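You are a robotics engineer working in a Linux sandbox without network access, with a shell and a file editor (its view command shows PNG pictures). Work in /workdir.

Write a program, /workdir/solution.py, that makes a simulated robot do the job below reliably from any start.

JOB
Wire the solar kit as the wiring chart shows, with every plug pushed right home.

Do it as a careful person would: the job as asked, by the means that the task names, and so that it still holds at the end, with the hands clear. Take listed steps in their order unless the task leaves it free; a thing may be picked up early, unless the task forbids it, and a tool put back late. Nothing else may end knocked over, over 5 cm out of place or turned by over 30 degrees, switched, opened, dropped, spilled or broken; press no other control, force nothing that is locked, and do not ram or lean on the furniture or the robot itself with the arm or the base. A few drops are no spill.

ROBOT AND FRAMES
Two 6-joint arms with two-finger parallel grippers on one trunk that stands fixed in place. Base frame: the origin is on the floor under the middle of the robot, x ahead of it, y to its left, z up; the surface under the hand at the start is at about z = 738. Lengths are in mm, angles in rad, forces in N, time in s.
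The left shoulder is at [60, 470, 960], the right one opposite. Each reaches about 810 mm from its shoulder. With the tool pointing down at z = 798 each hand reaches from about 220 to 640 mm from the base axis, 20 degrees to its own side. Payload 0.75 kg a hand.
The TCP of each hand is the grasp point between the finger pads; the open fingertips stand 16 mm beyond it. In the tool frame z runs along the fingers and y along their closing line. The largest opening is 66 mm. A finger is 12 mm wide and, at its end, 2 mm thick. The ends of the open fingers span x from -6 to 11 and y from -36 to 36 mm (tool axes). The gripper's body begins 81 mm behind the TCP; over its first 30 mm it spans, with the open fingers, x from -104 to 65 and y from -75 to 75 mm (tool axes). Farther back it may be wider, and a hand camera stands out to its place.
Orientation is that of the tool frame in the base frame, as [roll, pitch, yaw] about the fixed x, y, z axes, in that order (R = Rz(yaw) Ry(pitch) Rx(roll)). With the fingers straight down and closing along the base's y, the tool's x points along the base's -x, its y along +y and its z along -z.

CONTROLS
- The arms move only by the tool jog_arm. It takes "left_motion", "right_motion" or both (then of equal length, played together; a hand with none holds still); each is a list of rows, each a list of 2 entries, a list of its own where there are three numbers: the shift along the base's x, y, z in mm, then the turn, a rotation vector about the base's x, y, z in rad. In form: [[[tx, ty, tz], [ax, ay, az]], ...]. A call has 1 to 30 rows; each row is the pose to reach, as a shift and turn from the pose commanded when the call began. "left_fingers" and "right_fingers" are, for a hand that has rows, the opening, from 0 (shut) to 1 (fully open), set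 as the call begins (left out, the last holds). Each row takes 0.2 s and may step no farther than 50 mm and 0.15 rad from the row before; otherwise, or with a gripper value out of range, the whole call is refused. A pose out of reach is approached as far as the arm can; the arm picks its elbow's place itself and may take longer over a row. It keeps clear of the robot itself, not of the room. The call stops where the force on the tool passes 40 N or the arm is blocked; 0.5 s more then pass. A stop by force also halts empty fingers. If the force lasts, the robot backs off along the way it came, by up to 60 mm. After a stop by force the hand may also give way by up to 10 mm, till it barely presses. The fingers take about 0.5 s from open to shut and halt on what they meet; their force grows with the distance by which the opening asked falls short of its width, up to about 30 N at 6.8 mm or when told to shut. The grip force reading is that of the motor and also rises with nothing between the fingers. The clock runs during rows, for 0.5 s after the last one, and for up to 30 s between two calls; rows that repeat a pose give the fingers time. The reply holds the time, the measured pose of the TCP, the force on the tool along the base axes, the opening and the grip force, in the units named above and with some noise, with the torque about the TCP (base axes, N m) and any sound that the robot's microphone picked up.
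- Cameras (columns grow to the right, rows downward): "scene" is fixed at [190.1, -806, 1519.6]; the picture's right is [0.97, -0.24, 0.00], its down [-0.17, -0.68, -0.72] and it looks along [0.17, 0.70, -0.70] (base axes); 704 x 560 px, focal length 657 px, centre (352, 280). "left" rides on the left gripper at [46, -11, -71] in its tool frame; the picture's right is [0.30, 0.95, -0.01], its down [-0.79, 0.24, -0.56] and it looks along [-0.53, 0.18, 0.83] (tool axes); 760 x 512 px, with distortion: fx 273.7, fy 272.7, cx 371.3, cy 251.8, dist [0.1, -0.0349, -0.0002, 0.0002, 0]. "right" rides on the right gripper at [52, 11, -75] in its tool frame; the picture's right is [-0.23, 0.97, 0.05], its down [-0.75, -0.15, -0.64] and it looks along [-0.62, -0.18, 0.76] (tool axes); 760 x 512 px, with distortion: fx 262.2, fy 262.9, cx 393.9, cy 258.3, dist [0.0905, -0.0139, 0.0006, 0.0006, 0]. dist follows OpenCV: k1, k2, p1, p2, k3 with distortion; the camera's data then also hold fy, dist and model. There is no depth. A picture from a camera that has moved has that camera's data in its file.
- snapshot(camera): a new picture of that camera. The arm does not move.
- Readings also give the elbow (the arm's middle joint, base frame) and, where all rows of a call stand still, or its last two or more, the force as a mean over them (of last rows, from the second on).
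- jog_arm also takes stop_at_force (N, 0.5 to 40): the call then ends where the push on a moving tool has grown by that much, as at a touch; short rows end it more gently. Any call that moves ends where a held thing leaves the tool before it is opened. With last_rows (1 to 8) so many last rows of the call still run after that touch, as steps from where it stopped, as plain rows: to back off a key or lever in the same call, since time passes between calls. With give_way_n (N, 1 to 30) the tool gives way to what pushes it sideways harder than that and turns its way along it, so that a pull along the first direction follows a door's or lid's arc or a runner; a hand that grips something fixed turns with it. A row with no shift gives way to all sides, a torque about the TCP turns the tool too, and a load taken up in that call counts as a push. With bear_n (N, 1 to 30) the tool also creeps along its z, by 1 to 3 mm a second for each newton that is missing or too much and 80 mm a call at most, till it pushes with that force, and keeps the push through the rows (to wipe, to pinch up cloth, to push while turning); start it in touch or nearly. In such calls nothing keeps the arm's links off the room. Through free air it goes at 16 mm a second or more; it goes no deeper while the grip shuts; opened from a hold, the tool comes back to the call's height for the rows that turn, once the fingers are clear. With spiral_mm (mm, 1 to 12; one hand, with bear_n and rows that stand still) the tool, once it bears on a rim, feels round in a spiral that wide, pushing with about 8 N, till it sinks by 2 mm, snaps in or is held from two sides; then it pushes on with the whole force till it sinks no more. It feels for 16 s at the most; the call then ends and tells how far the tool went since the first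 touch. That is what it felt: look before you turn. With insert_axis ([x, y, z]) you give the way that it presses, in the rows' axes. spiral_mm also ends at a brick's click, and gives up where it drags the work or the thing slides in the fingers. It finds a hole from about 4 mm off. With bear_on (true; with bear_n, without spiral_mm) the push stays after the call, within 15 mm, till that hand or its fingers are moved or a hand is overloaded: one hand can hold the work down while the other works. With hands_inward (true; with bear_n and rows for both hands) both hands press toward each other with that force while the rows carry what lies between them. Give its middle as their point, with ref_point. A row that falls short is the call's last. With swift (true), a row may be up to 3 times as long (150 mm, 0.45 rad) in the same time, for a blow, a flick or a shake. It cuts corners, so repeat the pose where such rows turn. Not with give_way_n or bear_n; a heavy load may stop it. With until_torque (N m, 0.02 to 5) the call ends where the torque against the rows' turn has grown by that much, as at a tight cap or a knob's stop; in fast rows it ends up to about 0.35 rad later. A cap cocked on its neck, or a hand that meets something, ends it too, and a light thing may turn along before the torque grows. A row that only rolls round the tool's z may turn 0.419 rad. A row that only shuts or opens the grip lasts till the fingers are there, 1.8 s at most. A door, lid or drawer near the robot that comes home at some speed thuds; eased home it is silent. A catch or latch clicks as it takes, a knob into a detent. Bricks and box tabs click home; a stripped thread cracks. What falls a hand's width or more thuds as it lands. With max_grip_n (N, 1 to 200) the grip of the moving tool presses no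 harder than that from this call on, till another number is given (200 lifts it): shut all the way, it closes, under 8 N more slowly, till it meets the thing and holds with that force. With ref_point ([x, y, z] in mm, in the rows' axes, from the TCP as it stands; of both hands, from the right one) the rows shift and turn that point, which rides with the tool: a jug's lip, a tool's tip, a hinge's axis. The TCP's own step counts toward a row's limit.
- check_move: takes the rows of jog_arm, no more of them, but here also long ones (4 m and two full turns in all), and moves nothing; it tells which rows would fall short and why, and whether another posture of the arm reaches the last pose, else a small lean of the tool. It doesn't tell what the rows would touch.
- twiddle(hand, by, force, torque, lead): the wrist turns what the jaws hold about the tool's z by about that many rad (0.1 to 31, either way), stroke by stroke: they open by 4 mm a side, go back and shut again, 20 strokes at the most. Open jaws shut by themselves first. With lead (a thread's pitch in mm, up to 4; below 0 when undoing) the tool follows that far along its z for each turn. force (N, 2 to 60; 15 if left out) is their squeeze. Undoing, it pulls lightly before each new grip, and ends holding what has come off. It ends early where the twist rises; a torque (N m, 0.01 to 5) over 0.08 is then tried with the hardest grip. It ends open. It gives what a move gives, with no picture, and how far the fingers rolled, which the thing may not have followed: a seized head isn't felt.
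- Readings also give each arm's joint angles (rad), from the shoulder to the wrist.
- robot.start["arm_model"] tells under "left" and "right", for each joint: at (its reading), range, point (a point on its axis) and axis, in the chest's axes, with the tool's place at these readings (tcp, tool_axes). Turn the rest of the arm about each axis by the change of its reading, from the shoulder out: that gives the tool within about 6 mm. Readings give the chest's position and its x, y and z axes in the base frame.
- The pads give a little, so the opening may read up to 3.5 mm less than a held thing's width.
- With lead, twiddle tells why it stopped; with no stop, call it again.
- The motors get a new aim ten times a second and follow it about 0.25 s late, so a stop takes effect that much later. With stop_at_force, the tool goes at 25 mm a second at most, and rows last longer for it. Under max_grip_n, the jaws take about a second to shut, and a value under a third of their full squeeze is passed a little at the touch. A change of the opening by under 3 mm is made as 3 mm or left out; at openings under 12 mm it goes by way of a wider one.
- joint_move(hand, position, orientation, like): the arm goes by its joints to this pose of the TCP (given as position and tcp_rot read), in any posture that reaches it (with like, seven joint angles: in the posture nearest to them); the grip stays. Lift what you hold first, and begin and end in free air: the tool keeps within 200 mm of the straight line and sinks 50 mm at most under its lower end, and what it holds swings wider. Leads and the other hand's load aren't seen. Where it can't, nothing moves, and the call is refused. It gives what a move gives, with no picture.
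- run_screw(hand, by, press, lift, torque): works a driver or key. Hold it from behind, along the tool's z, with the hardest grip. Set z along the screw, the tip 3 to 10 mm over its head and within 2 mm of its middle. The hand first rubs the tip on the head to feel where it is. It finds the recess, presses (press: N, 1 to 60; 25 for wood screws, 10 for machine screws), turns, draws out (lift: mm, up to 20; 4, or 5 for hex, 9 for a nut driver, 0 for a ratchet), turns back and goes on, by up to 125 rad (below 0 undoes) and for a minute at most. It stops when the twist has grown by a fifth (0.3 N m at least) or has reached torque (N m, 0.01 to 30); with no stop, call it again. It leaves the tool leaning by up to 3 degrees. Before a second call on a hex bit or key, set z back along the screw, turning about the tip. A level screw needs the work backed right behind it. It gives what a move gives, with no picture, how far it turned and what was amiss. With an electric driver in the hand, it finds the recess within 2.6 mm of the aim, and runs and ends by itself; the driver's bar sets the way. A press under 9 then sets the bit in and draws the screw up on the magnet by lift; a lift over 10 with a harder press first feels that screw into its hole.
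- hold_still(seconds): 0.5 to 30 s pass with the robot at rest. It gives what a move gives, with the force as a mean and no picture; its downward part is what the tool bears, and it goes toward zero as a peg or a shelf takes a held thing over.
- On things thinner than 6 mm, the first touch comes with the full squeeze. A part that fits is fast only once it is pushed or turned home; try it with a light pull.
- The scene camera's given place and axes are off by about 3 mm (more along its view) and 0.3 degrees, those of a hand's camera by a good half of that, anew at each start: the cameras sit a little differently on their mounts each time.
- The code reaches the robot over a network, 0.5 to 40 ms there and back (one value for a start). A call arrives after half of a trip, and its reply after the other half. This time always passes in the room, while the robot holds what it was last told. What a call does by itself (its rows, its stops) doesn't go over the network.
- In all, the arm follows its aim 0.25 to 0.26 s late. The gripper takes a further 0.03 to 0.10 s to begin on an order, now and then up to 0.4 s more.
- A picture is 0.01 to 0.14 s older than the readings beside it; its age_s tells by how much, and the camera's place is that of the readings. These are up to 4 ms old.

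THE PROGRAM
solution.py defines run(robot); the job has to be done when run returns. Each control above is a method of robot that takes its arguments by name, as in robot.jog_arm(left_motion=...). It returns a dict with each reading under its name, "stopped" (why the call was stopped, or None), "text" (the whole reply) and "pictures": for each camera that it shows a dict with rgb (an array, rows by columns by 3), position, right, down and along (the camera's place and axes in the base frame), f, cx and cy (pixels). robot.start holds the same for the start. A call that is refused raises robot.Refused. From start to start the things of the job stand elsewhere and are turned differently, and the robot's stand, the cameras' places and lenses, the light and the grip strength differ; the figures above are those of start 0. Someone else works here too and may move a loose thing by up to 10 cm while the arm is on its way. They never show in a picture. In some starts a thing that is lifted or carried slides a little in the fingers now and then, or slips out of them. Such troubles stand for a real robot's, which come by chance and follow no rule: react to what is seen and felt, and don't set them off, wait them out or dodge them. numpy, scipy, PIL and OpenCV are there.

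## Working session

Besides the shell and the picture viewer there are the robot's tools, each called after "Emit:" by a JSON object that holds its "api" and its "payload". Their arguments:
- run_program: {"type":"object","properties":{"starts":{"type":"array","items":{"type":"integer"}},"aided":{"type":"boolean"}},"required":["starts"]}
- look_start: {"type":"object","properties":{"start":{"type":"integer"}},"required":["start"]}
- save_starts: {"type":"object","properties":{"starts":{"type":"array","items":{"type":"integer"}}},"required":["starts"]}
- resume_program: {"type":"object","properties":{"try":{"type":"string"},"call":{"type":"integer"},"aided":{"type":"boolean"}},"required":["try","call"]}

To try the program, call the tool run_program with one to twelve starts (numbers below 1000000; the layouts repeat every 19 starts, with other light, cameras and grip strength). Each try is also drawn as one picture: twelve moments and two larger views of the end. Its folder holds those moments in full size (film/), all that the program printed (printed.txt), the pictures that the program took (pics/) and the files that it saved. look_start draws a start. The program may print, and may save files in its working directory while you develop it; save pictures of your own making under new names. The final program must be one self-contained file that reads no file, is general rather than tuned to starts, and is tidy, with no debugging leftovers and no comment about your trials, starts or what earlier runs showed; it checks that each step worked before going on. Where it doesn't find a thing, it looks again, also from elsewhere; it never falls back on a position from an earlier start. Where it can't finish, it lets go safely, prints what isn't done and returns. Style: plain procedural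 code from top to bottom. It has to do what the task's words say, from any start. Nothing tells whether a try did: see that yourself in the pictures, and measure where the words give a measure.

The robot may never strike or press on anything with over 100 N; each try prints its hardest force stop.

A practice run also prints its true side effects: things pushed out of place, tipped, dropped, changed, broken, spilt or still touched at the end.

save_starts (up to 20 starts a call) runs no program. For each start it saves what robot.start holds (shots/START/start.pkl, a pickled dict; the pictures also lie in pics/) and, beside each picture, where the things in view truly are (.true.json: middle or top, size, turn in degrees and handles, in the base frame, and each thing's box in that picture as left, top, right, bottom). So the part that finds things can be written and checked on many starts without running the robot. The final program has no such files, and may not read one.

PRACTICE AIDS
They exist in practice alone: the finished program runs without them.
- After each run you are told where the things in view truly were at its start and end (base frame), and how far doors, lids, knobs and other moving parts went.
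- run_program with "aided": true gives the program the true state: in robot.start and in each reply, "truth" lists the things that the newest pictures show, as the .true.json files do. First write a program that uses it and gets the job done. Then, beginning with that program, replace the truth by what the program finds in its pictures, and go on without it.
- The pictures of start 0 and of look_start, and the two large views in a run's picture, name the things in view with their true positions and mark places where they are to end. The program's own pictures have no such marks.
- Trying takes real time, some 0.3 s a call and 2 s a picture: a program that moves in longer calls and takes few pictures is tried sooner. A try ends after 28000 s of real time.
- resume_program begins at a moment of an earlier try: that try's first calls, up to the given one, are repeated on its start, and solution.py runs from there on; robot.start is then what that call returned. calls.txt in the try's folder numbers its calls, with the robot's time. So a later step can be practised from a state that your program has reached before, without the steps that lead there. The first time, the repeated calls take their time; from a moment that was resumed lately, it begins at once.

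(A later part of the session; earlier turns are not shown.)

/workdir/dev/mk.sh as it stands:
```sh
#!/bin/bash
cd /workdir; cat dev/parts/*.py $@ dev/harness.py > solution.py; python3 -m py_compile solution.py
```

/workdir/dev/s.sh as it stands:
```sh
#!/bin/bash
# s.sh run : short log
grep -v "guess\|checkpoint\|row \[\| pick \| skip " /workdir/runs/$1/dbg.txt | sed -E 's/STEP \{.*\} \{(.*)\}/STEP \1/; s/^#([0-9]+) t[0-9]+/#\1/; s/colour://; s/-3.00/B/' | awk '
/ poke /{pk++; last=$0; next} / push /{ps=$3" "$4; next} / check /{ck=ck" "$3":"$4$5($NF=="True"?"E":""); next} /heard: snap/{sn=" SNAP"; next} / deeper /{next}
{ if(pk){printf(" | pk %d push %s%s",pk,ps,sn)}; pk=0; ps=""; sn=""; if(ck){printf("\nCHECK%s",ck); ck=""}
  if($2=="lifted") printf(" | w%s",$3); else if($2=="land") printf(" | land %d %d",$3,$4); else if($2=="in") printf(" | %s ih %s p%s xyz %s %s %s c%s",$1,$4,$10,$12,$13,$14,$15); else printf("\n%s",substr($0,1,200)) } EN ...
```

```bash
cd /workdir && cat dev/parts/30_plugs.py dev/parts/40_plan.py
```

```text
# ---------------------------------------------------------------- finding the plugs

def in_sight(view, points):
    """Tells which points are in the picture, and neither behind a finger nor on the table behind a plug that is in."""
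    tool = inverse(view['tool'])
    eye = apply(tool, view['pose'][:3, 3])
    line = apply(tool, points) - eye
    near = eye + line * ((eye[0] + 0.31 * eye[2] - 12) / np.maximum(-line[..., 0] - 0.31 * line[..., 2], 1e-6))[..., None]
    far = eye + line * ((eye[0] - 0.2 * eye[2] + 5) / np.maximum(-line[..., 0] + 0.2 * line[..., 2], 1e-6))[..., None]
    clear = (near[..., 2] > 22) & (far[..., 2] > 22) | (np.maximum(abs(near[..., 1]), abs(far[..., 1])) < view['width'] / 2 - 2.5)
    eye = view['pose'][:3, 3]
    level = eye + (points - eye) * (eye[2] - SOCKET_HEIGHT) / np.maximum(eye[2] - points[..., 2:], 1)
    under = (points[..., 2] < 20) & (abs(level[..., 0] + 18) < 26)
    for socket in state['plugged']:
        clear &= ~under | (abs(level[..., 1] - state['sockets'][socket, 1]) > 12)
    pixels = project(view, points)
    return clear & (pixels > 1).all(-1) & (pixels < np.array(view['rgb'].shape[1::-1]) - 2).all(-1)


def sample(view, points):
    pixels = project(view, points).astype(np.float32)
    return cv2.remap(view['rgb'], pixels, None, cv2.INTER_LINEAR, borderMode=cv2.BORDER_REPLICATE)


def colour_shares(rgb, wood):
    """How much each pixel looks like each lead, judged against the table round it, or like glare on any of them."""
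    red, green, blue = np.moveaxis(np.log((rgb + np.float32(8)) / (wood + np.float32(8))), -1, 0)
    warm, cool = red - green, blue - (red + green) / 2
    blown = np.maximum(ramp(rgb[..., :2].mean(-1, np.float32), 232, 248), ramp(np.float32(wood[..., 0]), 210, 235))
    return {'yellow': ramp(0.3 * green - cool, 0.1, 0.33) * ramp(warm, 0.25, 0.1) * ramp(green, -0.5, -0.1),
            'white': ramp(blue, 0.15, 0.45) * ramp(cool, 0.04, 0.16) * ramp(red, -0.15, 0) * ramp(warm, 0.05, -0.03) * (1 - blown),
            'blue': ramp(cool, 0.2, 0.5) * ramp(red, 0.2, -0.1) * ramp(blue, -0.3, 0.1) * ramp(warm, -0.1, -0.25),
            'red': ramp(warm, 0.1, 0.28) * ramp(red, -0.4, -0.05),
            'glare': ramp(blue, 0.1, 0.35) * ramp(cool, 0.02, 0.12) * ramp(rgb[..., 2].astype(np.float32), 130, 180) * blown}


def bare_wood(rgb):
    """A map of the table without the leads: the medians of its brightness and of its tint round each cell."""
    tint = np.clip(128 + 100 * np.log((rgb + 8.0) / (rgb[..., 1:2] + 8.0)), 0, 255).round().astype(np.uint8)
    return np.float32((cv2.medianBlur(rgb, 31)[..., 1:2] + 8.0) * np.exp((cv2.medianBlur(tint, 37) - 128.0) / 100) - 8)


def table_maps(views, middle, size):
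    """Maps of the leads' colours on the table, from all these pictures, with the place of each cell."""
    x, y = (np.arange(-half, half, CELL) + centre for centre, half in zip(middle, np.divide(size, 2)))
    grid = np.dstack(np.broadcast_arrays(x[:, None], y, PLUG_HALF_HEIGHT))
    maps, total = {}, 1e-12
    for view in views:
        rgb = sample(view, grid)
        wood = bare_wood(rgb)
        wood[x > -25] = wood[np.argmax(x > -25)]
        weight = in_sight(view, grid) * view['pose'][2, 3] ** 2 / length(grid - view['pose'][:3, 3]) ** 4
        maps = {colour: maps.get(colour, 0) + weight * share for colour, share in colour_shares(rgb, wood).items()}
        total = total + weight
    return grid, {colour: (shares / total).astype(np.float32) for colour, shares in maps.items()}


def plug_stencil(colour, yaw):
    """Weights that add up to 1 over a plug's body and boot, and count against what lies round them."""
    x, y = CELL * np.mgrid[-24:25, -24:25]
    along, across = x * np.cos(yaw) + y * np.sin(yaw), abs(y * np.cos(yaw) - x * np.sin(yaw))
    outside = np.maximum(abs(along) - 16, across - PLUG_WIDTH[colour] / 2)
    boot = (along < -16) & (along > -32) & (across < 3)
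    around = (outside > 2.5) & (outside < 8) & ((along > -16) | (across > 5.5))
    ahead = (along > 20) & (along < 33) & (across < 3)
    flank = (outside < 0) & (across > 2.5)
    parts = (outside < 0, 0.25), (flank, 0.5), (boot, 0.25), (around, -0.9), (ahead, -0.15)
    return sum(weight * part / part.sum() for part, weight in parts).astype(np.float32)


def plug_guesses(grid, shares, colour, count):
    """The likeliest poses of plugs on a map. What is as thin as a cable counts half."""
    shares = (shares + cv2.morphologyEx(shares, cv2.MORPH_OPEN, cv2.getStructuringElement(cv2.MORPH_ELLIPSE, (7, 7)))) / 2
    yaws = np.radians(np.arange(-180, 180, 12))
    scores = np.array([cv2.filter2D(shares, -1, plug_stencil(colour, yaw), borderType=cv2.BORDER_CONSTANT) for yaw in yaws])
    best, guesses = scores.max(0), []
    for _ in range(count):
        cell = np.unravel_index(best.argmax(), best.shape)
        if best[cell] > 0.1:
            guesses.append(frame(None, grid[cell]) @ turn('z', yaws[scores[:, cell[0], cell[1]].argmax()]))
            local = apply(inverse(guesses[-1]), grid)
            best[(abs(local[..., 0]) < 28) & (abs(local[..., 1]) < 11)] = 0
    return guesses


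def plug_parts(colour, eye, on_edge):
    """Points whose hulls are a plug's body, boot, pin and its top or bottom. Its x runs to the pin and its z is up."""
    angles = np.arange(16) * np.pi / 8
    circle = np.c_[0 * angles, np.cos(angles), np.sin(angles)]
    ball = np.vstack([circle * np.cos(rise) + [np.sin(rise), 0, 0] for rise in np.arange(-4, 5) * np.pi / 8])
    corners = np.mgrid[-1:2:2, -1:2:2, -1:2:2].reshape(3, -1).T
    sizes = np.array([(15, PLUG_WIDTH[colour] / 2, PLUG_HALF_HEIGHT), (0, 5.7 if colour == 'red' else 2, 2)])
    half, pin_half = sizes[:, (0, 2, 1)] if on_edge else sizes
    body = (corners[:, None] * (half - 2) + 2 * ball).reshape(-1, 3)
    boot = np.r_[3.85 * circle - [15, 0, 0], 2.9 * circle - [25, 0, 0]]
    pin = np.vstack([circle * pin_half + [x, 0, 0] for x in (15, PIN_TIP)])
    return body, boot, pin, body[body[:, 2] * np.sign(eye[2]) > half[2] - 0.6]


def plug_outline(colour, eye, on_edge):
    """Points on the edges that a camera sees of a plug, their outward directions, and which are on its silhouette."""
    ahead = unit(-eye)
    across = unit(np.cross(ahead, [0.01, 0, 1]))
    axes = np.array([across, np.cross(ahead, across)])
    hulls, points, normals, owners = [], [], [], []
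    for number, part in enumerate(plug_parts(colour, eye, on_edge)):
        flat = (part @ axes.T * (length(eye) / ((part - eye) @ ahead))[:, None]).astype(np.float32)
        order = cv2.convexHull(flat, returnPoints=False).ravel()
        order = np.r_[order, order[0]]
        run = np.r_[0, np.cumsum(length(np.diff(flat[order], axis=0)))]
        edge = np.array([np.interp(np.arange(0, run[-1], 2), run, part[order, i]) for i in range(3)]).T
        hulls.append(flat[order])
        points.extend(edge)
        normals.extend(unit(np.cross(np.roll(edge, -1, 0) - np.roll(edge, 1, 0), edge - eye)))
        owners.extend([number] * len(edge))
    points, normals, owners = np.array(points), np.array(normals), np.array(owners)
    flat = points @ axes.T * (length(eye) / ((points - eye) @ ahead))[:, None]
    body, boot, pin = (np.array([cv2.pointPolygonTest(hull, tuple(point), True) for point in flat]) for hull in hulls[:3])
    outer = (owners == 0) & (boot < 0) | (owners == 1) & (body < 0) & (abs(normals[:, 0]) < 0.9 * length(ahead[1:]))
    inner = ((owners == 3) & (body > 1.5) | (owners == 2) & (body < -1) | (owners == 1) & (body > 0) & (eye[0] < 0))
    return points[outer | inner], normals[outer | inner], outer[outer | inner]


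def edge_scores(view, colour, wood, outline, poses):
    """How well a plug in each of these poses lies on the edges in a picture, from 0 to 1."""
    points, normals, outer = outline
    width = max(0.7, 1.3 * length(poses[0, :3, 3] - view['pose'][:3, 3]) / view['focal'][0])
    inside, outside = (sample(view, (points + side * width * normals) @ poses[:, :3, :3].transpose(0, 2, 1) + poses[:, None, :3, 3])
                       for side in (-1, 1))
    step = np.log((inside + np.float32(12)) / (outside + np.float32(12)))
    contrast = np.tanh(length(step - 0.7 * step.mean(-1, keepdims=True)) / 0.25)
    shares = colour_shares(np.array([inside, outside]), wood)
    hue = np.minimum(shares[colour] + shares['glare'], 1)
    return 0.5 * contrast + 0.5 * outer * (hue[0] - hue[1])


def wood_colour(view, pose):
    """The colour of the table round a plug."""
    angles, radii = np.meshgrid(np.arange(40) * np.pi / 20, (25, 35, 45))
    ring = np.dstack([np.minimum(pose[0, 3] + radii * np.cos(angles), -5), pose[1, 3] + radii * np.sin(angles), 0 * angles])
    bare = in_sight(view, ring)
    return np.median(sample(view, ring)[bare] if bare.any() else view['rgb'][0], 0)


def plug_colours(views, pose):
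    """How much of a plug shows each colour. Its sides count the most, as its top may glare."""
    a, b = np.mgrid[-0.75:0.75:7j, -0.5:0.5:3j].reshape(2, -1)
    one = np.ones_like(a)
    faces = np.array([np.c_[a, b, one], np.c_[a, one, b], np.c_[a, -one, b], np.c_[one, a, b], np.c_[-one, a, b]])
    faces = apply(pose, faces * (15, 6.5, PLUG_HALF_HEIGHT))
    areas = np.array([(0, 0, 0.05), (0, 0.9, 0), (0, -0.9, 0), (0.4, 0, 0), (-0.4, 0, 0)])
    eyes = apply(inverse(pose), [view['pose'][:3, 3] for view in views])
    weights = np.array([0.001 + in_sight(view, faces) for view in views]) * (np.maximum(eyes @ areas.T, 0) / length(eyes)[:, None] ** 3)[..., None]
    red, green, blue = np.moveaxis(np.log([sample(view, faces) + 8.0 for view in views]), -1, 0)
    shares = {'blue': ramp(blue - red, 0.2, 0.4), 'red': ramp(red - green, 0.35, 0.55),
              'yellow': ramp(green - blue, 0.35, 0.75) * ramp(red - green, 0.55, 0.35),
              'white': ramp(green - blue, 0.4, 0.25) * ramp(red - green, 0.3, 0.18) * ramp(blue - red, 0.3, 0.15)}
    return {colour: np.average(share, weights=weights) for colour, share in shares.items()}


def fit_plug(views, colour, pose, freedom, on_edge=False):
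    """Lays a plug's outline on the pictures. The freedom is the likely turn and shift, in its own axes."""
    chance = np.random.default_rng(0)
    sights = []
    for view in views:
        outline = plug_outline(colour, apply(inverse(pose), view['pose'][:3, 3]), on_edge)
        seen = in_sight(view, apply(pose, outline[0])) | (freedom == IN_HAND)
        if seen.mean() > 0.7:
            weight = seen / np.sum(seen * (0.5 + 0.5 * outline[2])) / length(pose[:3, 3] - view['pose'][:3, 3])
            sights.append((view, wood_colour(view, pose), outline, weight))
    if not sights:
        return 0, pose
    total = sum(weight @ (0.5 + 0.5 * outline[2]) for _, _, outline, weight in sights)
    steps = chance.normal(size=(500, 6))
    for _ in range(7):
        poses = np.tile(np.eye(4), (len(steps), 1, 1))
        poses[:, :3, :3], poses[:, :3, 3] = Rotation.from_rotvec(steps[:, :3] * freedom[:3]).as_matrix(), steps[:, 3:] * freedom[3:]
        poses = pose @ poses
        scores = sum(edge_scores(view, colour, wood, outline, poses) @ weight for view, wood, outline, weight in sights) / total
        best = np.argsort(0.002 * (steps ** 2) @ np.greater(freedom, 0) - scores)[:15]
        steps = np.r_[steps[best], np.repeat(steps[best], 10, 0) + chance.normal(size=(150, 6)) * (0.03 + 0.5 * steps[best].std(0))]
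    return scores[best[0]], poses[best[0]]


def loose_ends(colour):
    return len(set(LEADS[colour]) - state['plugged'])


def find_plugs(views, table, colour, least, known=()):
    """The poses of a lead's loose plugs that have at least this score, the surest first."""
    grid, maps = table
    shares = maps[colour] + (1 if colour == 'white' else 0.7) * maps['glare']
    fits, plugs = [], []
    for guess in plug_guesses(grid, shares, colour, loose_ends(colour) + 4) + list(known):
        if clearance(apply(guess, [(0, 0, 0), (15, 0, 0)])) > 0:
            ways = [(fit_plug(views, colour, guess @ turn('z', flip) @ shift(z=3.3 * on_edge), ON_TABLE, on_edge), 0.01 * flip + 0.02 * on_edge)
                    for flip in (0, np.pi) for on_edge in {False, colour == 'red'}]
            score, pose = max(ways, key=lambda way: way[0][0] - way[1])[0]
            pose[2, 3] = PLUG_HALF_HEIGHT
            dbg('guess', colour, guess, [w[0][0] for w in ways], plug_colours(views, pose), pose)
            unmoved = any(length(pose[:3, 3] - other[:3, 3]) < 6 for other in known)
            if score > least - 0.1 * unmoved and plug_colours(views, pose)[colour] > (0.35 if unmoved else 0.75) * least:
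                fits.append((score, pose))
    for _, pose in sorted(fits, key=lambda fit: -fit[0]):
        if not any((abs(apply(inverse(other), pose[:3, 3])[:2]) < (28, 9)).all() for other in plugs):
            plugs.append(pose)
    return plugs[:loose_ends(colour)]



# ---------------------------------------------------------------- choosing the next step

def grip(tilt, along=BODY, spin=0.0):
    """The tool's pose in a plug's axes, with the pads that far along it and the fingertips just off the table."""
    sin, cos = np.sin(np.radians(tilt)), np.cos(np.radians(tilt))
    height = 16 * cos + max(7 * sin, -2 * sin) + 0.8 - PLUG_HALF_HEIGHT
    return shift(along) @ turn('z', spin) @ tool_at((2.5 - height * sin) / cos, 0, height, 0, tilt)


def squared(spin):
    """The turn of the pads against a plug once they have shut on it."""
    return np.pi * round(spin / np.pi)


def above(tool):
    return shift(z=25) @ tool @ shift(z=-42)


def way_down(hand, tool):
    return posture(hand, above(tool), tool)


def at_socket(socket, depth, y=0.0, z=0.0):
    """The pose of a plug whose tip is that deep in a socket, and that far beside its middle."""
    return frame(None, state['sockets'][socket] + (depth - PIN_TIP, y, z))


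def way_in(hand, socket, tool):
    return posture(hand, at_socket(socket, -30, 0, 25) @ tool, at_socket(socket, SOCKET_DEPTH) @ tool)


def read_map(grid, shares, points):
    return ndimage.map_coordinates(shares, np.moveaxis(points[..., :2] - grid[0, 0, :2], -1, 0) / CELL, order=1)


def clutter(table, points):
    """How much of any lead lies at these points."""
    return read_map(table[0], sum(table[1].values()), points)


def other_leads(table, colour, points):
    """How much of the other leads' cables lies at these points."""
    shares = sum(shares for name, shares in table[1].items() if name not in (colour, 'glare'))
    return read_map(table[0], ramp(cv2.morphologyEx(shares, cv2.MORPH_TOPHAT, np.ones((8, 8))), 0.5, 0.9), points)


def patch(behind, ahead, right, left):
    """Points all over a level rectangle."""
    return np.mgrid[behind:ahead:17j, right:left:17j, 0:1].reshape(3, -1).T


def crowded(table, colour, plug):
    """Tells whether another lead runs over this plug or close beside it, where the fingers would catch it."""
    beside = patch(-16, 16, PLUG_WIDTH[colour] / 2 + 2, PLUG_WIDTH[colour] / 2 + 9)
    return any(other_leads(table, colour, apply(plug, beside * (1, side, 1))).mean() > 0.125 for side in (1, -1))


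def finger_room(table, colour, plug, along, spin):
    """Where the fingers meet the least beside a plug: how much, how far along it, and how far to its two sides."""
    half = (PLUG_WIDTH[colour] / 2 if along == BODY else 4) / abs(np.cos(spin)) + 9 * abs(np.tan(spin))
    x, y = np.meshgrid(np.arange(-8, 9, 2), half + np.arange(13))
    options = []
    for ahead in (-5, 0, 4):
        pads = plug @ shift(along + ahead) @ turn('z', spin)
        besides = [clutter(table, apply(pads, np.dstack([x, side * y, 0 * x]))).mean(1) for side in (1, -1)]
        left, right = (min((beside[2:room + 5].sum() / 4 + 0.04 * (7 - room), room) for room in range(2, 8)) for beside in besides)
        options.append((left[0] + right[0] + 0.02 * abs(ahead), along + ahead, half + left[1], half + right[1]))
    return min(options)


def grips(plug):
    """The ways to take a plug, the best first: the hand, its tilt, the pads' place along the plug and their turn."""
    return [(hand, tilt, along, spin) for along, spin in HOLDS for tilt in TILTS for hand in SIDE
            if way_down(hand, plug @ grip(tilt, along, spin)) is not None]


def next_socket(colour):
    return next((socket for socket in LEADS[colour] if socket not in state['plugged']), None)


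def entries(socket):
    """The hands and tilts that can put a plug into this socket, the best first."""
    ways = [(hand, tilt) for tilt in TILTS for hand in SIDE if tilt >= 20 and way_in(hand, socket, grip(tilt)) is not None]
    return sorted(ways, key=lambda way: abs(way[1] - 44) - SIDE[way[0]] * state['sockets'][socket, 1] / 50)


def drag(colour, others, places):
    """How far a lead is too short between these places and its other end. A plugged end counts tenfold."""
    ends = [(plug[:2, 3], 1) for plug in others] + [(at_socket(socket, 0)[:2, 3], 10) for socket in LEADS[colour] if socket in state['plugged']]
    return sum(weight * np.maximum(length(places[..., :2] - end) - LEAD_SPAN, 0) for end, weight in ends)


def tries(plug):
    return sum(length(place - plug[:3, 3]) < 15 for place in state['tried'])


def bare_spots(table, step, goal, room=28):
    """Poses for a plug on the table: first those that have room, are near the goal, point ahead and don't drag the lead."""
    places = np.array([(x, y, yaw) for x in range(-240, -90, 20) for y in range(-440, 441, 20) for yaw in (0, -0.4, 0.4, -1, 1, -1.6, 1.6)])
    spots = np.array([shift(x, y, PLUG_HALF_HEIGHT) @ turn('z', yaw) for x, y, yaw in places])
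    taken = clutter(table, patch(-room - 8, room + 12, -room, room) @ spots[:, :3, :3].transpose(0, 2, 1) + spots[:, None, :3, 3]).mean(1)
    cramped = ramp(apply(inverse(state['work']), spots[:, :3, 3])[:, 0], 335, 235)
    costs = (30 * taken + 8 * cramped + abs(places[:, :2] - goal) @ (0.005, 0.01) + abs(places[:, 2])
             + drag(step['colour'], step['others'], places) / 200 + 0.1 * state['chance'].random(len(spots)))
    return spots[np.argsort(costs)[:600]]


def choose_spot(table, step, choices, goal):
    """Adds to a step one of these grips and a bare spot near the goal, if it can be, one to plug it in from."""
    takers = entries(next_socket(step['colour']))[:6]
    choices = list({(hand, tilt, squared(spin)): (hand, tilt, along, spin) for hand, tilt, along, spin in choices[::-1]}.values())[::-1]
    spots = bare_spots(table, step, goal)
    for fussy in (True, False):
        for spot in spots:
            if not fussy or any(way_down(hand, spot @ grip(tilt)) is not None for hand, tilt in takers):
                for hand, tilt, along, spin in choices:
                    if way_down(hand, spot @ grip(tilt, along, squared(spin))) is not None:
                        return dict(step, grip=(hand, tilt, along, spin), spot=spot)
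    return None


def choose_step(table, plugs, colour):
    """The best next step with a lead: a plug and a grip, and a spot on the way if that grip can't plug it in."""
    socket, steps = next_socket(colour), []
    mouth = state['sockets'][socket]
    ways = entries(socket)
    for plug in plugs:
        step, choices = {'colour': colour, 'plug': plug, 'others': [other for other in plugs if other is not plug]}, grips(plug)
        covered = other_leads(table, colour, apply(plug, patch(-20, 30, -16, 16))).mean()
        cost = 1.5 * tries(plug) + abs(plug[1, 3] - mouth[1]) / 400 + 8 * covered
        room = {spin: 0.5 * finger_room(table, colour, plug, along, spin)[0] + abs(spin) for along, spin in HOLDS[:3]}
        for rank, (hand, tilt) in enumerate(ways):
            steps += [(cost + room[spin] + 0.02 * rank, dict(step, grip=(hand, tilt, BODY, spin))) for spin in room if (hand, tilt, BODY, spin) in choices]
        steps.append((cost + room[0] + 1.5, dict(step, choices=choices)))
    for _, step in sorted(steps, key=lambda item: item[0]):
        if 'choices' in step:
            step = choose_spot(table, step, step.pop('choices'), (-150, (mouth[1] + step['plug'][1, 3]) / 2))
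        if step:
            dbg('STEP', {'': plugs}, {k: v for k, v in step.items() if k not in ('others', 'choices')})
            return step
    dbg('STEP', {'': plugs}, {})
    return None


def cable_holds(table, colour, end):
    """Goes through the places where a lead lies with nothing beside it, from the one nearest to its end.

    Gives for each the pose that a plug would have just ahead of it, and the grips that reach it."""
    grid, maps = table
    x, y = CELL * np.mgrid[-15:16, -15:16]
    yaws, scores = np.radians(np.arange(-90, 90, 15)), []
    for yaw in yaws:
        along, across = abs(x * np.cos(yaw) + y * np.sin(yaw)), abs(y * np.cos(yaw) - x * np.sin(yaw))
        on, beside = (along < 10) & (across < 1.6), (along < 15) & (across > 5.5) & (across < 18)
        scores.append(cv2.filter2D(maps[colour], -1, on / on.sum()) - 3 * cv2.filter2D(sum(maps.values()), -1, beside / beside.sum()))
    best, yaw = np.max(scores, 0), yaws[np.argmax(scores, 0)]
    free = (best > 0.45) & (best == ndimage.maximum_filter(best, 5))
    for place, angle in sorted(zip(grid[free], yaw[free]), key=lambda item: length(item[0] - end)):
        plug = min((frame(None, place) @ turn('z', angle + flip) @ shift(-CABLE) for flip in (0, np.pi)), key=lambda pose: length(pose[:3, 3] - end))
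        yield plug, [(hand, tilt, CABLE, spin) for tilt in sorted(TILTS, key=abs) for spin in (0, np.pi) for hand in SIDE
                     if way_down(hand, plug @ grip(tilt, CABLE, spin)) is not None]


def choose_tow(table, step):
    """A step that takes a lead by its cable, to draw its plug back to a bare spot. None if there is none."""
    for plug, choices in cable_holds(table, step['colour'], apply(step['plug'], (BOOT, 0, 0))):
        if choices and length(gap(plug, step['plug'])[3:]) < 80:
            return choose_spot(table, dict(step, plug=plug), choices, apply(step['plug'], (-80, 0, 0))[:2])
    return None


def choose_haul(table, colour):
    """A step that draws a lead in by its cable, for when no plug of it can be seen or reached. None if there is none."""
    goal = state['sockets'][next((socket for socket in LEADS[colour] if socket in state['plugged']), LEADS[colour][1])] - (70, 0, 0)
    for plug, choices in cable_holds(table, colour, (-700, state['chance'].normal(-0.5 * goal[1], 100), 0)):
        way = unit((goal - apply(plug, (CABLE, 0, 0)))[:2])
        for spot in (shift(*far * way) @ plug for far in (150, 110, 70)):
            for choice in choices:
                if way_down(choice[0], spot @ grip(*choice[1:])) is not None:
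                    return {'colour': colour, 'plug': plug, 'others': [], 'grip': choice, 'spot': spot}
    return None
```

```bash
cd /workdir && cat dev/parts/50_act.py dev/parts/60_run.py
```

```text
# ---------------------------------------------------------------- handling a plug

def held_width(hand):
    """The width of what is between the shut fingers, whose pads give a little."""
    return state['now'][hand + '_width'] + 1.2


def held_on_edge(hand):
    return abs(held_width(hand) - 2 * PLUG_HALF_HEIGHT) < 1


def hover(step):
    hand, *hold = step['grip']
    park(OTHER[hand])
    travel(hand, way_down(hand, step['plug'] @ grip(*hold)))


def look_closely(table, step):
    """Brings a hand over the plug and looks. Gives the step, chosen anew if the plug lies otherwise, and a map for it."""
    colour, other_way = step['colour'], tries(step['plug']) % 2
    state['tried'].append(step['plug'][:3, 3])
    for _ in range(3):
        hover(step)
        before, views = step['plug'], [look(step['grip'][0])]
        state['close views'] += views
        near = table_maps(views, before[:2, 3], (130, 130))
        found = find_plugs(views, near, colour, 0.6, [before])
        if not found and state['doubt'] < 2:
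            break
        plug = min(found, key=lambda pose: length(pose[:3, 3] - before[:3, 3]), default=before)
        if length(gap(plug, before)[3:]) < 20 and abs(gap(plug, before)[2]) < 0.25:
            tow = crowded(near, colour, plug) != other_way and choose_tow(table, dict(step, plug=plug))
            return (tow, table) if tow else (dict(step, plug=plug), near if found else table)
        step = choose_step(table, [plug] + step['others'], colour)
        if not step:
            break
    raise RuntimeError('the plug is not there')


def pick_up(table, step):
    """Takes a plug or its cable off the table. Gives the tool's pose in the plug's axes."""
    colour, plug, (hand, tilt, along, spin) = step['colour'], step['plug'], step['grip']
    least = 9 if along == BODY else THINNEST
    if along == CABLE:
        dbg('TOW', step)
        hover(step)
    _, along, left, right = finger_room(table, colour, plug, along, spin)
    dbg('pick', plug, along, left, right)
    target = plug @ grip(tilt, along, spin) @ shift(y=(left - right) / 2)
    state['close views'] = []
    glide(hand, shift(z=18) @ target, width=left + right)
    glide(hand, target, 50)
    state['holding'] = True
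    set_fingers(hand, 0)
    miss = (inverse(target) @ pose_now(hand))[:3, 3]
    glide(hand, above(target))
    dbg('lifted', held_width(hand), grip(tilt)[:3, :3] @ miss)
    if held_width(hand) < least:
        raise RuntimeError('the plug is not in the fingers')
    return grip(tilt, along, squared(spin)) @ shift(miss[0], 0, miss[2])


def aloft(hand, x, y, z, tilts=(55, 70, 85)):
    """The joint angles that hold the tool at this height, as nearly over this place as the arm reaches."""
    root = apply(state['work'], shoulder(hand, NO_ERROR)[:3, 3])
    yaw = np.arctan2(y - root[1], x - root[0])
    ways = [joints_for(hand, shift(x, y, z) @ turn('z', yaw) @ tool_at(out, 0, 0, 0, tilt), 1)
            for out in range(50 * state['holding'], -300, -25) for tilt in tilts]
    return next(filter(within_reach, ways), None)


def let_go(hand):
    """Opens the fingers a little, draws them off the plug and points them down, so that no lead stays hooked on them."""
    set_fingers(hand, min(66, held_width(hand) + 13))
    state['holding'] = False
    glide(hand, above(pose_now(hand)))
    x, y = pose_now(hand)[:2, 3]
    travel(hand, aloft(hand, min(x, -145), y, 140, (0, 15)))
    set_fingers(hand, 66)


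def lay_down(table, step, spot=None):
    """Lays the held plug on this spot, or else on a bare one near by. A flat plug that is held on edge is tipped over."""
    hand, tilt, along, spin = step['grip']
    if spot is None:
        spot = (choose_spot(table, step, [step['grip']], (-150, pose_now(hand)[1, 3])) or {}).get('spot', step['plug'])
    poses = [shift(z=1)]
    if step['colour'] == 'red' and held_on_edge(hand):
        poses = [shift(z=9) @ turn('x', roll) for roll in state['chance'].permutation([-0.8, 0.8])] + poses
    for pose in poses:
        tool = spot @ pose @ grip(tilt, along, squared(spin))
        if way_down(hand, tool) is not None:
            break
    travel(hand, way_down(hand, tool))
    glide(hand, tool)
    let_go(hand)


def draw_clear(table, step, landing, goal):
    """Lifts a loose lead by its held plug till it hangs free of the others, and lowers its other end.

    That end comes down near the landing's y, and at an easy distance from the goal of the held plug."""
    hand, _, along, _ = step['grip']
    if loose_ends(step['colour']) < 2 or along != BODY:
        return
    x, y = np.mean([plug[:2, 3] for plug in [step['plug']] + step['others']], 0)
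    for z in (300, 600):
        travel(hand, aloft(hand, min(x, -150), y, z))
    places = bare_spots(table, dict(step, others=[]), (-170, landing), 50)[:, :2, 3]
    x, y = places[np.argmax((places[:, 0] < -110) & (abs(length(places - goal[:2]) - 260) < 100))]
    dbg('land', x, y)
    travel(hand, aloft(hand, x, y, 590))
    time.sleep(1.5)
    if SNAP: state['robot'].snapshot(camera='scene')
    travel(hand, aloft(hand, x, y, 510))
    travel(hand, aloft(hand, x - 100, y + 40 * SIDE[hand], 340))


def seat_in_hand(views, colour, tool):
    """Sees how the plug sits in the fingers. Gives the tool's pose in the plug's axes, or None if it isn't seen."""
    views = [dict(view, pose=views[0]['pose'], tool=views[0]['tool']) for view in views]
    guess, on_edge = views[0]['tool'] @ inverse(tool), held_on_edge(views[0]['hand'])
    fits = [(fit_plug(views, colour, guess @ turn('y', pitch), IN_HAND, on_edge), 0.15 * abs(pitch)) for pitch in (0, -0.2, 0.2, -0.4, 0.4)]
    score, plug = max(fits, key=lambda fit: fit[0][0] - fit[1])[0]
    shares = plug_colours(views, plug)
    dbg('in hand', [f[0][0] for f in fits], gap(inverse(guess) @ plug, np.eye(4)) * [57, 57, 57, 1, 1, 1], shares[colour])
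    keep('seat', colour, tool, inverse(plug) @ views[0]['tool'])
    return inverse(plug) @ views[0]['tool'] if score > 0.3 and shares[colour] > 0.2 else None


def pin_place(hand, socket, tool):
    """Where the held plug's tip is, from the mouth of the socket."""
    return apply(pose_now(hand) @ inverse(tool), (PIN_TIP, 0, 0)) - state['sockets'][socket]


def move_pin(hand, socket, tool, place, speed=60.0, push=0.0):
    glide(hand, at_socket(socket, *place) @ tool, speed, push=push, point=apply(inverse(tool), (PIN_TIP, 0, 0)))
    return pin_place(hand, socket, tool)


def wiggle(hand, socket, tool, place, push):
    """Pushes or pulls along the socket while swaying the plug about its tip, so that it doesn't jam."""
    sways = [turn('y', 0.06 * np.sin(angle)) @ turn('z', 0.06 * np.sin(2 * angle)) for angle in np.arange(1, 9) * np.pi / 4]
    poses = [frame(None, state['sockets'][socket] + place) @ sway @ shift(-PIN_TIP) @ tool for sway in sways]
    trace(hand, poses, push=push, point=apply(inverse(tool), (PIN_TIP, 0, 0)))
    return pin_place(hand, socket, tool)


def poke(hand, socket, tool, face, aim):
    """Touches the device with the pin. Gives the place where the pin comes to rest."""
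    move_pin(hand, socket, tool, (face - 8, *aim))
    a = move_pin(hand, socket, tool, (face - 2, *aim), 20)
    b = move_pin(hand, socket, tool, (face + 3, *aim), 15, 4)
    dbg('poke', np.array(aim), a, b)
    return b


def find_hole(hand, socket, tool):
    """Feels for the face, then pokes where the hole is likeliest till the pin goes in. Gives the depth of the face."""
    face = poke(hand, socket, tool, 1, (0, 8))[0]
    for depth in (7, 10, 13):
        if face > depth - 4:
            face = move_pin(hand, socket, tool, (depth, 0, 8), 15, 4)[0]
            dbg('deeper', face)
    if not -6 < face < 12:
        return None
    places = np.mgrid[-7:7.1:0.5, -7:7.1:0.5].reshape(2, -1).T
    catch = np.exp(-(length(places[:, None] - places) / 1.8) ** 3)
    belief = (1 + length(places / (1.5, 2)) ** 2 / 3) ** -2.5
    drift = np.zeros(2)
    for _ in range(10):
        aim = places[np.argmax(catch @ belief)]
        place = poke(hand, socket, tool, face, aim - drift)
        if place[0] > face + 1.8 or place[0] > face + 0.7 and wiggle(hand, socket, tool, place + (1.5, 0, 0), 8)[0] > face + 2.3:
            return face
        belief *= 1 - 0.9 * np.exp(-(length(places - place[1:]) / 1.8) ** 3)
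        drift = np.clip(drift + 0.5 * (place[1:] - aim), -5, 5)
    return None


def push_home(hand, socket, tool, face):
    """Pushes harder and harder till the plug snaps in, or turns out not to be in the hole. Tells whether it snapped."""
    place = pin_place(hand, socket, tool)
    line = place[1:]
    for push in (9, 13, 17, 20, 23, 26, 28):
        if 'snap' in state['heard'] or length(place[1:] - line) > 4 or push > 13 and place[0] < face + 2.3:
            break
        try:
            place = wiggle(hand, socket, tool, (place[0] + 1.5, *line), push)
        except RuntimeError:
            break
        dbg('push', push, place - (face, 0, 0), state['work'][:3, :3] @ state['now'][hand + '_force'])
    move_pin(hand, socket, tool, pin_place(hand, socket, tool))
    return 'snap' in state['heard']


def draw_back(hand, socket, tool):
    """Works the pin out of the socket and lifts the plug away."""
    place = pin_place(hand, socket, tool)
    line = place[1:]
    for pull in (0, 5, 10, 15, 20):
        if place[0] > -3:
            place = wiggle(hand, socket, tool, (place[0] - 2, *line), -pull)
    move_pin(hand, socket, tool, (-14, *line), 30)
    move_pin(hand, socket, tool, (-30, 0, 25))


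def can_reach(hand, tool):
    """Tells whether the hand can glide to this pose near by."""
    return within_reach(joints_near(hand, joints_now(hand), tool)) and clearance(apply(tool, GRIPPER)) > 0


def plug_in(table, step, hold):
    """Carries the held plug to its socket and pushes it home. Tells whether it went home."""
    hand, colour = step['grip'][0], step['colour']
    socket = next_socket(colour)
    if abs(held_width(hand) - PLUG_WIDTH[colour]) > 2:
        return False
    draw_clear(table, step, state['sockets'][LEADS[colour], 1] @ (0.1, 0.9), state['sockets'][socket])
    joints = way_in(hand, socket, grip(step['grip'][1]))
    # The fan and the radio have their leads' colours, so the plug shows better beside them.
    aside = np.linalg.pinv(slopes(hand, joints)[3:]) @ (0, 110 * (SOCKET_NAMES[socket] in ('fan', 'radio')), 0)
    for _ in range(2):
        travel(hand, np.clip(joints + aside, JOINT_LOW, JOINT_HIGH))
        views = [look(hand)]
        travel(hand, joints)
        move_pin(hand, socket, hold, (-18, 0, 8))
        tool = seat_in_hand(views + [look(hand)], colour, hold)
        if tool is None or length(gap(tool, hold)[:3]) > 0.33 or not can_reach(hand, at_socket(socket, SOCKET_DEPTH) @ tool):
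            move_pin(hand, socket, hold, (-30, 0, 25))
            return False
        state['heard'].discard('snap')
        face = find_hole(hand, socket, tool)
        keep('hole', socket, face, pose_now(hand))
        if face is not None and push_home(hand, socket, tool, face):
            keep('home', socket, pose_now(hand))
            state['plugged'].add(socket)
            state['tried'] = []
            let_go(hand)
            return True
        draw_back(hand, socket, tool)
    return False


def press_again(colour, socket, plug):
    """Takes hold of a plug that sticks in its socket short of home, and pushes it on."""
    hand, tilt = entries(socket)[0]
    tool = grip(tilt, BODY - 2)
    travel(hand, way_in(hand, socket, grip(tilt)))
    glide(hand, shift(z=20) @ plug @ tool, width=PLUG_WIDTH[colour] + 14)
    glide(hand, plug @ tool, 50)
    set_fingers(hand, 0)
    state['heard'].discard('snap')
    if abs(held_width(hand) - PLUG_WIDTH[colour]) < 3:
        push_home(hand, socket, tool, -SOCKET_DEPTH)
        state['plugged'].add(socket)
    let_go(hand)


def move_plug(table, step):
    """Carries the held plug to the step's spot."""
    y = step['spot'][1, 3]
    if abs(step['plug'][1, 3] - y) > 180:
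        draw_clear(table, step, y + 220 * np.sign(step['plug'][1, 3] - y), step['spot'][:, 3])
    lay_down(table, step, step['spot'])


def recover(table, step):
    """After a step that went wrong: lays what the hand holds back or near by, or else lets go of it, and lifts the hand."""
    hand = step['grip'][0] if state['holding'] and step else busy_hand()
    for attempt in range(4):
        try:
            if state['holding'] and held_width(hand) > THINNEST and attempt < 2:
                lay_down(table, step, None if attempt else step['plug'])
            elif pose_now(hand)[2, 3] < 60 or held_width(hand) < 60:
                let_go(hand)
            break
        except (RuntimeError, state['robot'].Refused):
            pass
    state['holding'] = False

# ---------------------------------------------------------------- the job

def visit(hand, pose, bend=1):
    """Takes a picture from this pose. Gives a list with that view, or an empty one if the hand can't get there."""
    return [look(hand)] if try_travel(hand, pose, bend) else []


def survey():
    """Looks round with both hands, calibrates the arms and finds the sockets. Tells whether all were found."""
    views = []
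    for hand in SIDE:
        views += visit(hand, station(hand, 310, 480, 270, 0, 5))
    for hand in SIDE:
        for pose in ((320, 330, 260, 0, 10), (320, 180, 250, -25, 5), (330, 40, 250, 0, 10), (350, 30, 160, -30, 35),
                     (340, 150, 160, 15, 35), (330, 330, 170, -40, 25), (320, 450, 200, 10, 10)):
            views += visit(hand, station(hand, *pose))
    update_map(views)
    for attempt in range(3):
        for hand in SIDE:
            for x, y, z, yaw, tilt, bend in ((-110, 240, 110, -30, 30, 1), (-110, 30, 90, 0, 40, 1), (-110, 130, 90, 10, 45, 1),
                                             (-100, 150, 90, -10, 45, -1), (-100, 280, 90, 0, 50, -1), (-100, 420, 100, 0, 50, -1),
                                             (-215, 380, 270, 0, 3, 1)):
                views += visit(hand, station(hand, x, y + 45 * attempt, z + 10 * attempt, yaw, tilt), bend)
        row = update_map(views)
        dbg('row', row[:, 0], np.diff(row[:, 1]), row[:, 2])
        if len(row) == len(SOCKET_NAMES):
            middle = shift(y=row[:, 1].mean())
            move_work_frame(middle, views)
            state['sockets'] = apply(inverse(middle), row)
            return True
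    return False


def scan_table(colour):
    """Looks the table over, from further places while no plug of this lead shows. Gives its maps and the plugs."""
    views, hand = state['close views'][-3:], busy_hand()
    for number, (x, z, tilt) in enumerate(((-215, 270, 3), (-160, 240, 18), (-235, 250, -10), (-190, 200, 5))):
        for arm, y in ((hand, 60), (hand, 380), (OTHER[hand], 380)):
            views += visit(arm, station(arm, x, y + 15 * state['doubt'] * state['chance'].random(), z, 0, tilt))
        table = table_maps(views, (-170, 0), (380, 1140))
        plugs = find_plugs(views, table, colour, 0.7 - 0.035 * number - 0.06 * state['doubt'])
        if plugs and (number or len(plugs) == loose_ends(colour) and not state['doubt']):
            break
    return table, plugs


def check_sockets():
    """Looks at the sockets from near by. Strikes off the empty ones, and gives the plugs that are not right home."""
    views, short = [], []
    for hand in SIDE:
        park(OTHER[hand])
        views += visit(hand, station(hand, -100, 40, 140, 0, 28)) + visit(hand, tool_at(-100, 330 * SIDE[hand], 140, 0, 28))
    park(hand)
    rings = [find_rings(view)[:, :2] for view in views]
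    for colour, sockets in LEADS.items():
        for socket in sockets:
            home = at_socket(socket, SOCKET_DEPTH)
            score, plug = fit_plug(views, colour, home, IN_SOCKET)
            empty = any((length(ring - project(view, state['sockets'][socket])) < 4).any() for view, ring in zip(views, rings))
            dbg('check', socket, score, gap(plug, home)[3:], empty)
            if empty:
                state['plugged'].discard(socket)
            elif score > 0.5 and (socket not in state['plugged'] or plug[0, 3] < home[0, 3] - 3):
                short.append((colour, socket, plug))
    state['heard'].discard('pop')
    return short


def run(robot):
    state.clear()
    state.update({'robot': robot, 'now': robot.start, 'work': shift(z=-738), 'error': dict.fromkeys(SIDE, NO_ERROR), 'push': 0, 'holding': False,
                  'plugged': set(), 'tried': [], 'heard': set(), 'close views': [], 'doubt': 0, 'chance': np.random.default_rng(0)})
    state['aim'] = {hand: joints_now(hand) for hand in SIDE}
    state['camera'] = {hand: inverse(pose_read(hand)) @ camera_read(robot.start['pictures'][hand]) for hand in SIDE}
    if not survey():
        print('Not done: the sockets were not found.')
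        return
    wire()


def wire():
    pressed = []
    for _ in range(36):
        checkpoint()
        table = step = None
        try:
            if len(state['plugged']) == len(SOCKET_NAMES) or 'pop' in state['heard'] or state['doubt'] in (1, 4):
                short = [item for item in check_sockets() if pressed.count(item[1]) < 2]
                if short:
                    pressed.append(short[0][1])
                    state['plugged'].discard(short[0][1])
                    press_again(*short[0])
                    continue
            colour = next((colour for colour in LEADS if next_socket(colour) is not None), None)
            if colour is None or state['doubt'] > 5:
                break
            table, plugs = scan_table(colour)
            step, near = choose_step(table, plugs, colour), table
            if step and state['doubt'] != 4:
                step, near = look_closely(table, step)
            elif state['doubt']:
                step = choose_haul(table, colour)
            if not step:
                raise RuntimeError(f'no {colour} plug to take')
            hold = pick_up(near, step)
            state['doubt'] = 0
            if 'spot' in step:
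                move_plug(table, step)
            elif not plug_in(table, step, hold):
                lay_down(table, step)
        except (RuntimeError, state['robot'].Refused) as trouble:
            print(f'Trying again: {trouble}')
            state['doubt'] += 1
            recover(table, step)
    for hand in SIDE:
        park(hand)
    missing = [name for socket, name in enumerate(SOCKET_NAMES) if socket not in state['plugged']]
    print('Not done: no plug is home in ' + ', '.join(missing) if missing else 'All eight plugs are home.')
```

Emit:
{"api": "resume_program", "payload": {"try": "026_start126", "call": 483}}

```text
start 126: the program ran to its end; ended at 816 s after 101 calls; force stops 0; side effects: none; picture: runs/027_start126/film.png
truly, at the start (base frame, mm): yellow lead middle [304.0, 116.0, 751.0]; yellow plug middle [375.0, 203.0, 754.0], turned -42.0 degrees; yellow plug middle [449.0, 103.0, 754.0], turned -91.0 degrees; white lead middle [314.0, -311.0, 754.0]; white plug middle [440.0, -266.0, 755.0], turned -97.0 degrees; white plug middle [419.0, -415.0, 754.0], turned -108.0 degrees; blue lead middle [343.0, 318.0, 751.0]; blue plug middle [422.0, 371.0, 754.0], turned -83.0 degrees; blue plug middle [465.0, 350.0, 754.0], turned -63.0 degrees; red lead middle [326.0, -210.0, 753.0]; red plug middle [376.0, -161.0, 754.0], turned -69.0 degrees; red plug middle [480.0, -182.0, 754.0], turned -111.0 degrees
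truly, at the end (base frame, mm): yellow lead middle [383.0, 248.0, 766.0]; yellow plug middle [463.0, 403.0, 789.0], turned -88.0 degrees; yellow plug middle [468.0, 68.0, 788.0], turned 90.0 degrees; white lead middle [387.0, 134.0, 788.0]; white plug middle [465.0, 243.0, 789.0], turned -89.0 degrees; white plug middle [468.0, 18.0, 789.0], turned -89.0 degrees; blue lead middle [453.0, -124.0, 794.0]; blue plug middle [469.0, -32.0, 788.0], turned 91.0 degrees; blue plug middle [471.0, -257.0, 789.0], turned 91.0 degrees; red lead middle [384.0, -236.0, 767.0]; red plug middle [472.0, -416.0, 789.0], turned -91.0 degrees; red plug middle [469.0, -82.0, 788.0], turned 91.0 degrees
All eight plugs are home.
```

```bash
cd /workdir && dev/s.sh 027_start126 | head -60; cat runs/027_start126/printed.txt
```

```text
CHECK 0:0.90[-0.5 2:0.88[0.1 1:0.76[0.7 3:0.84[0.4 7:0.65[-1.3 5:0.76[0.0 6:0.58[1.4 4:0.28[4.2E
#34 STEP 
#34 TOW {blue plug:(-282 -117 -120°) others:[] grip:[left 50 -55.00 0] spot:(-232 -166 -120°)} | w2.80
#63 STEP blue plug:(-253 -141 -158°) grip:[right 45 B 0] | w13.00 | #75 ih [0.69 p1.0 xyz 0.4 0.1 0.9] c0.85 | pk 2 push 17 [9.7 SNAP
CHECK 0:0.89[-0.7 2:0.88[-0.7 1:0.73[0.8 3:0.83[0.5 7:0.64[-1.0 5:0.79[-1.0 6:0.75[-0.3 4:0.85[1.6
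#101 PRINT All eight plugs are home.
All eight plugs are home.
```

```bash
cd /workdir && cp -r dev/parts dev/parts_v3 && dev/mk.sh && grep -c RESUME solution.py
```

```text
2
```

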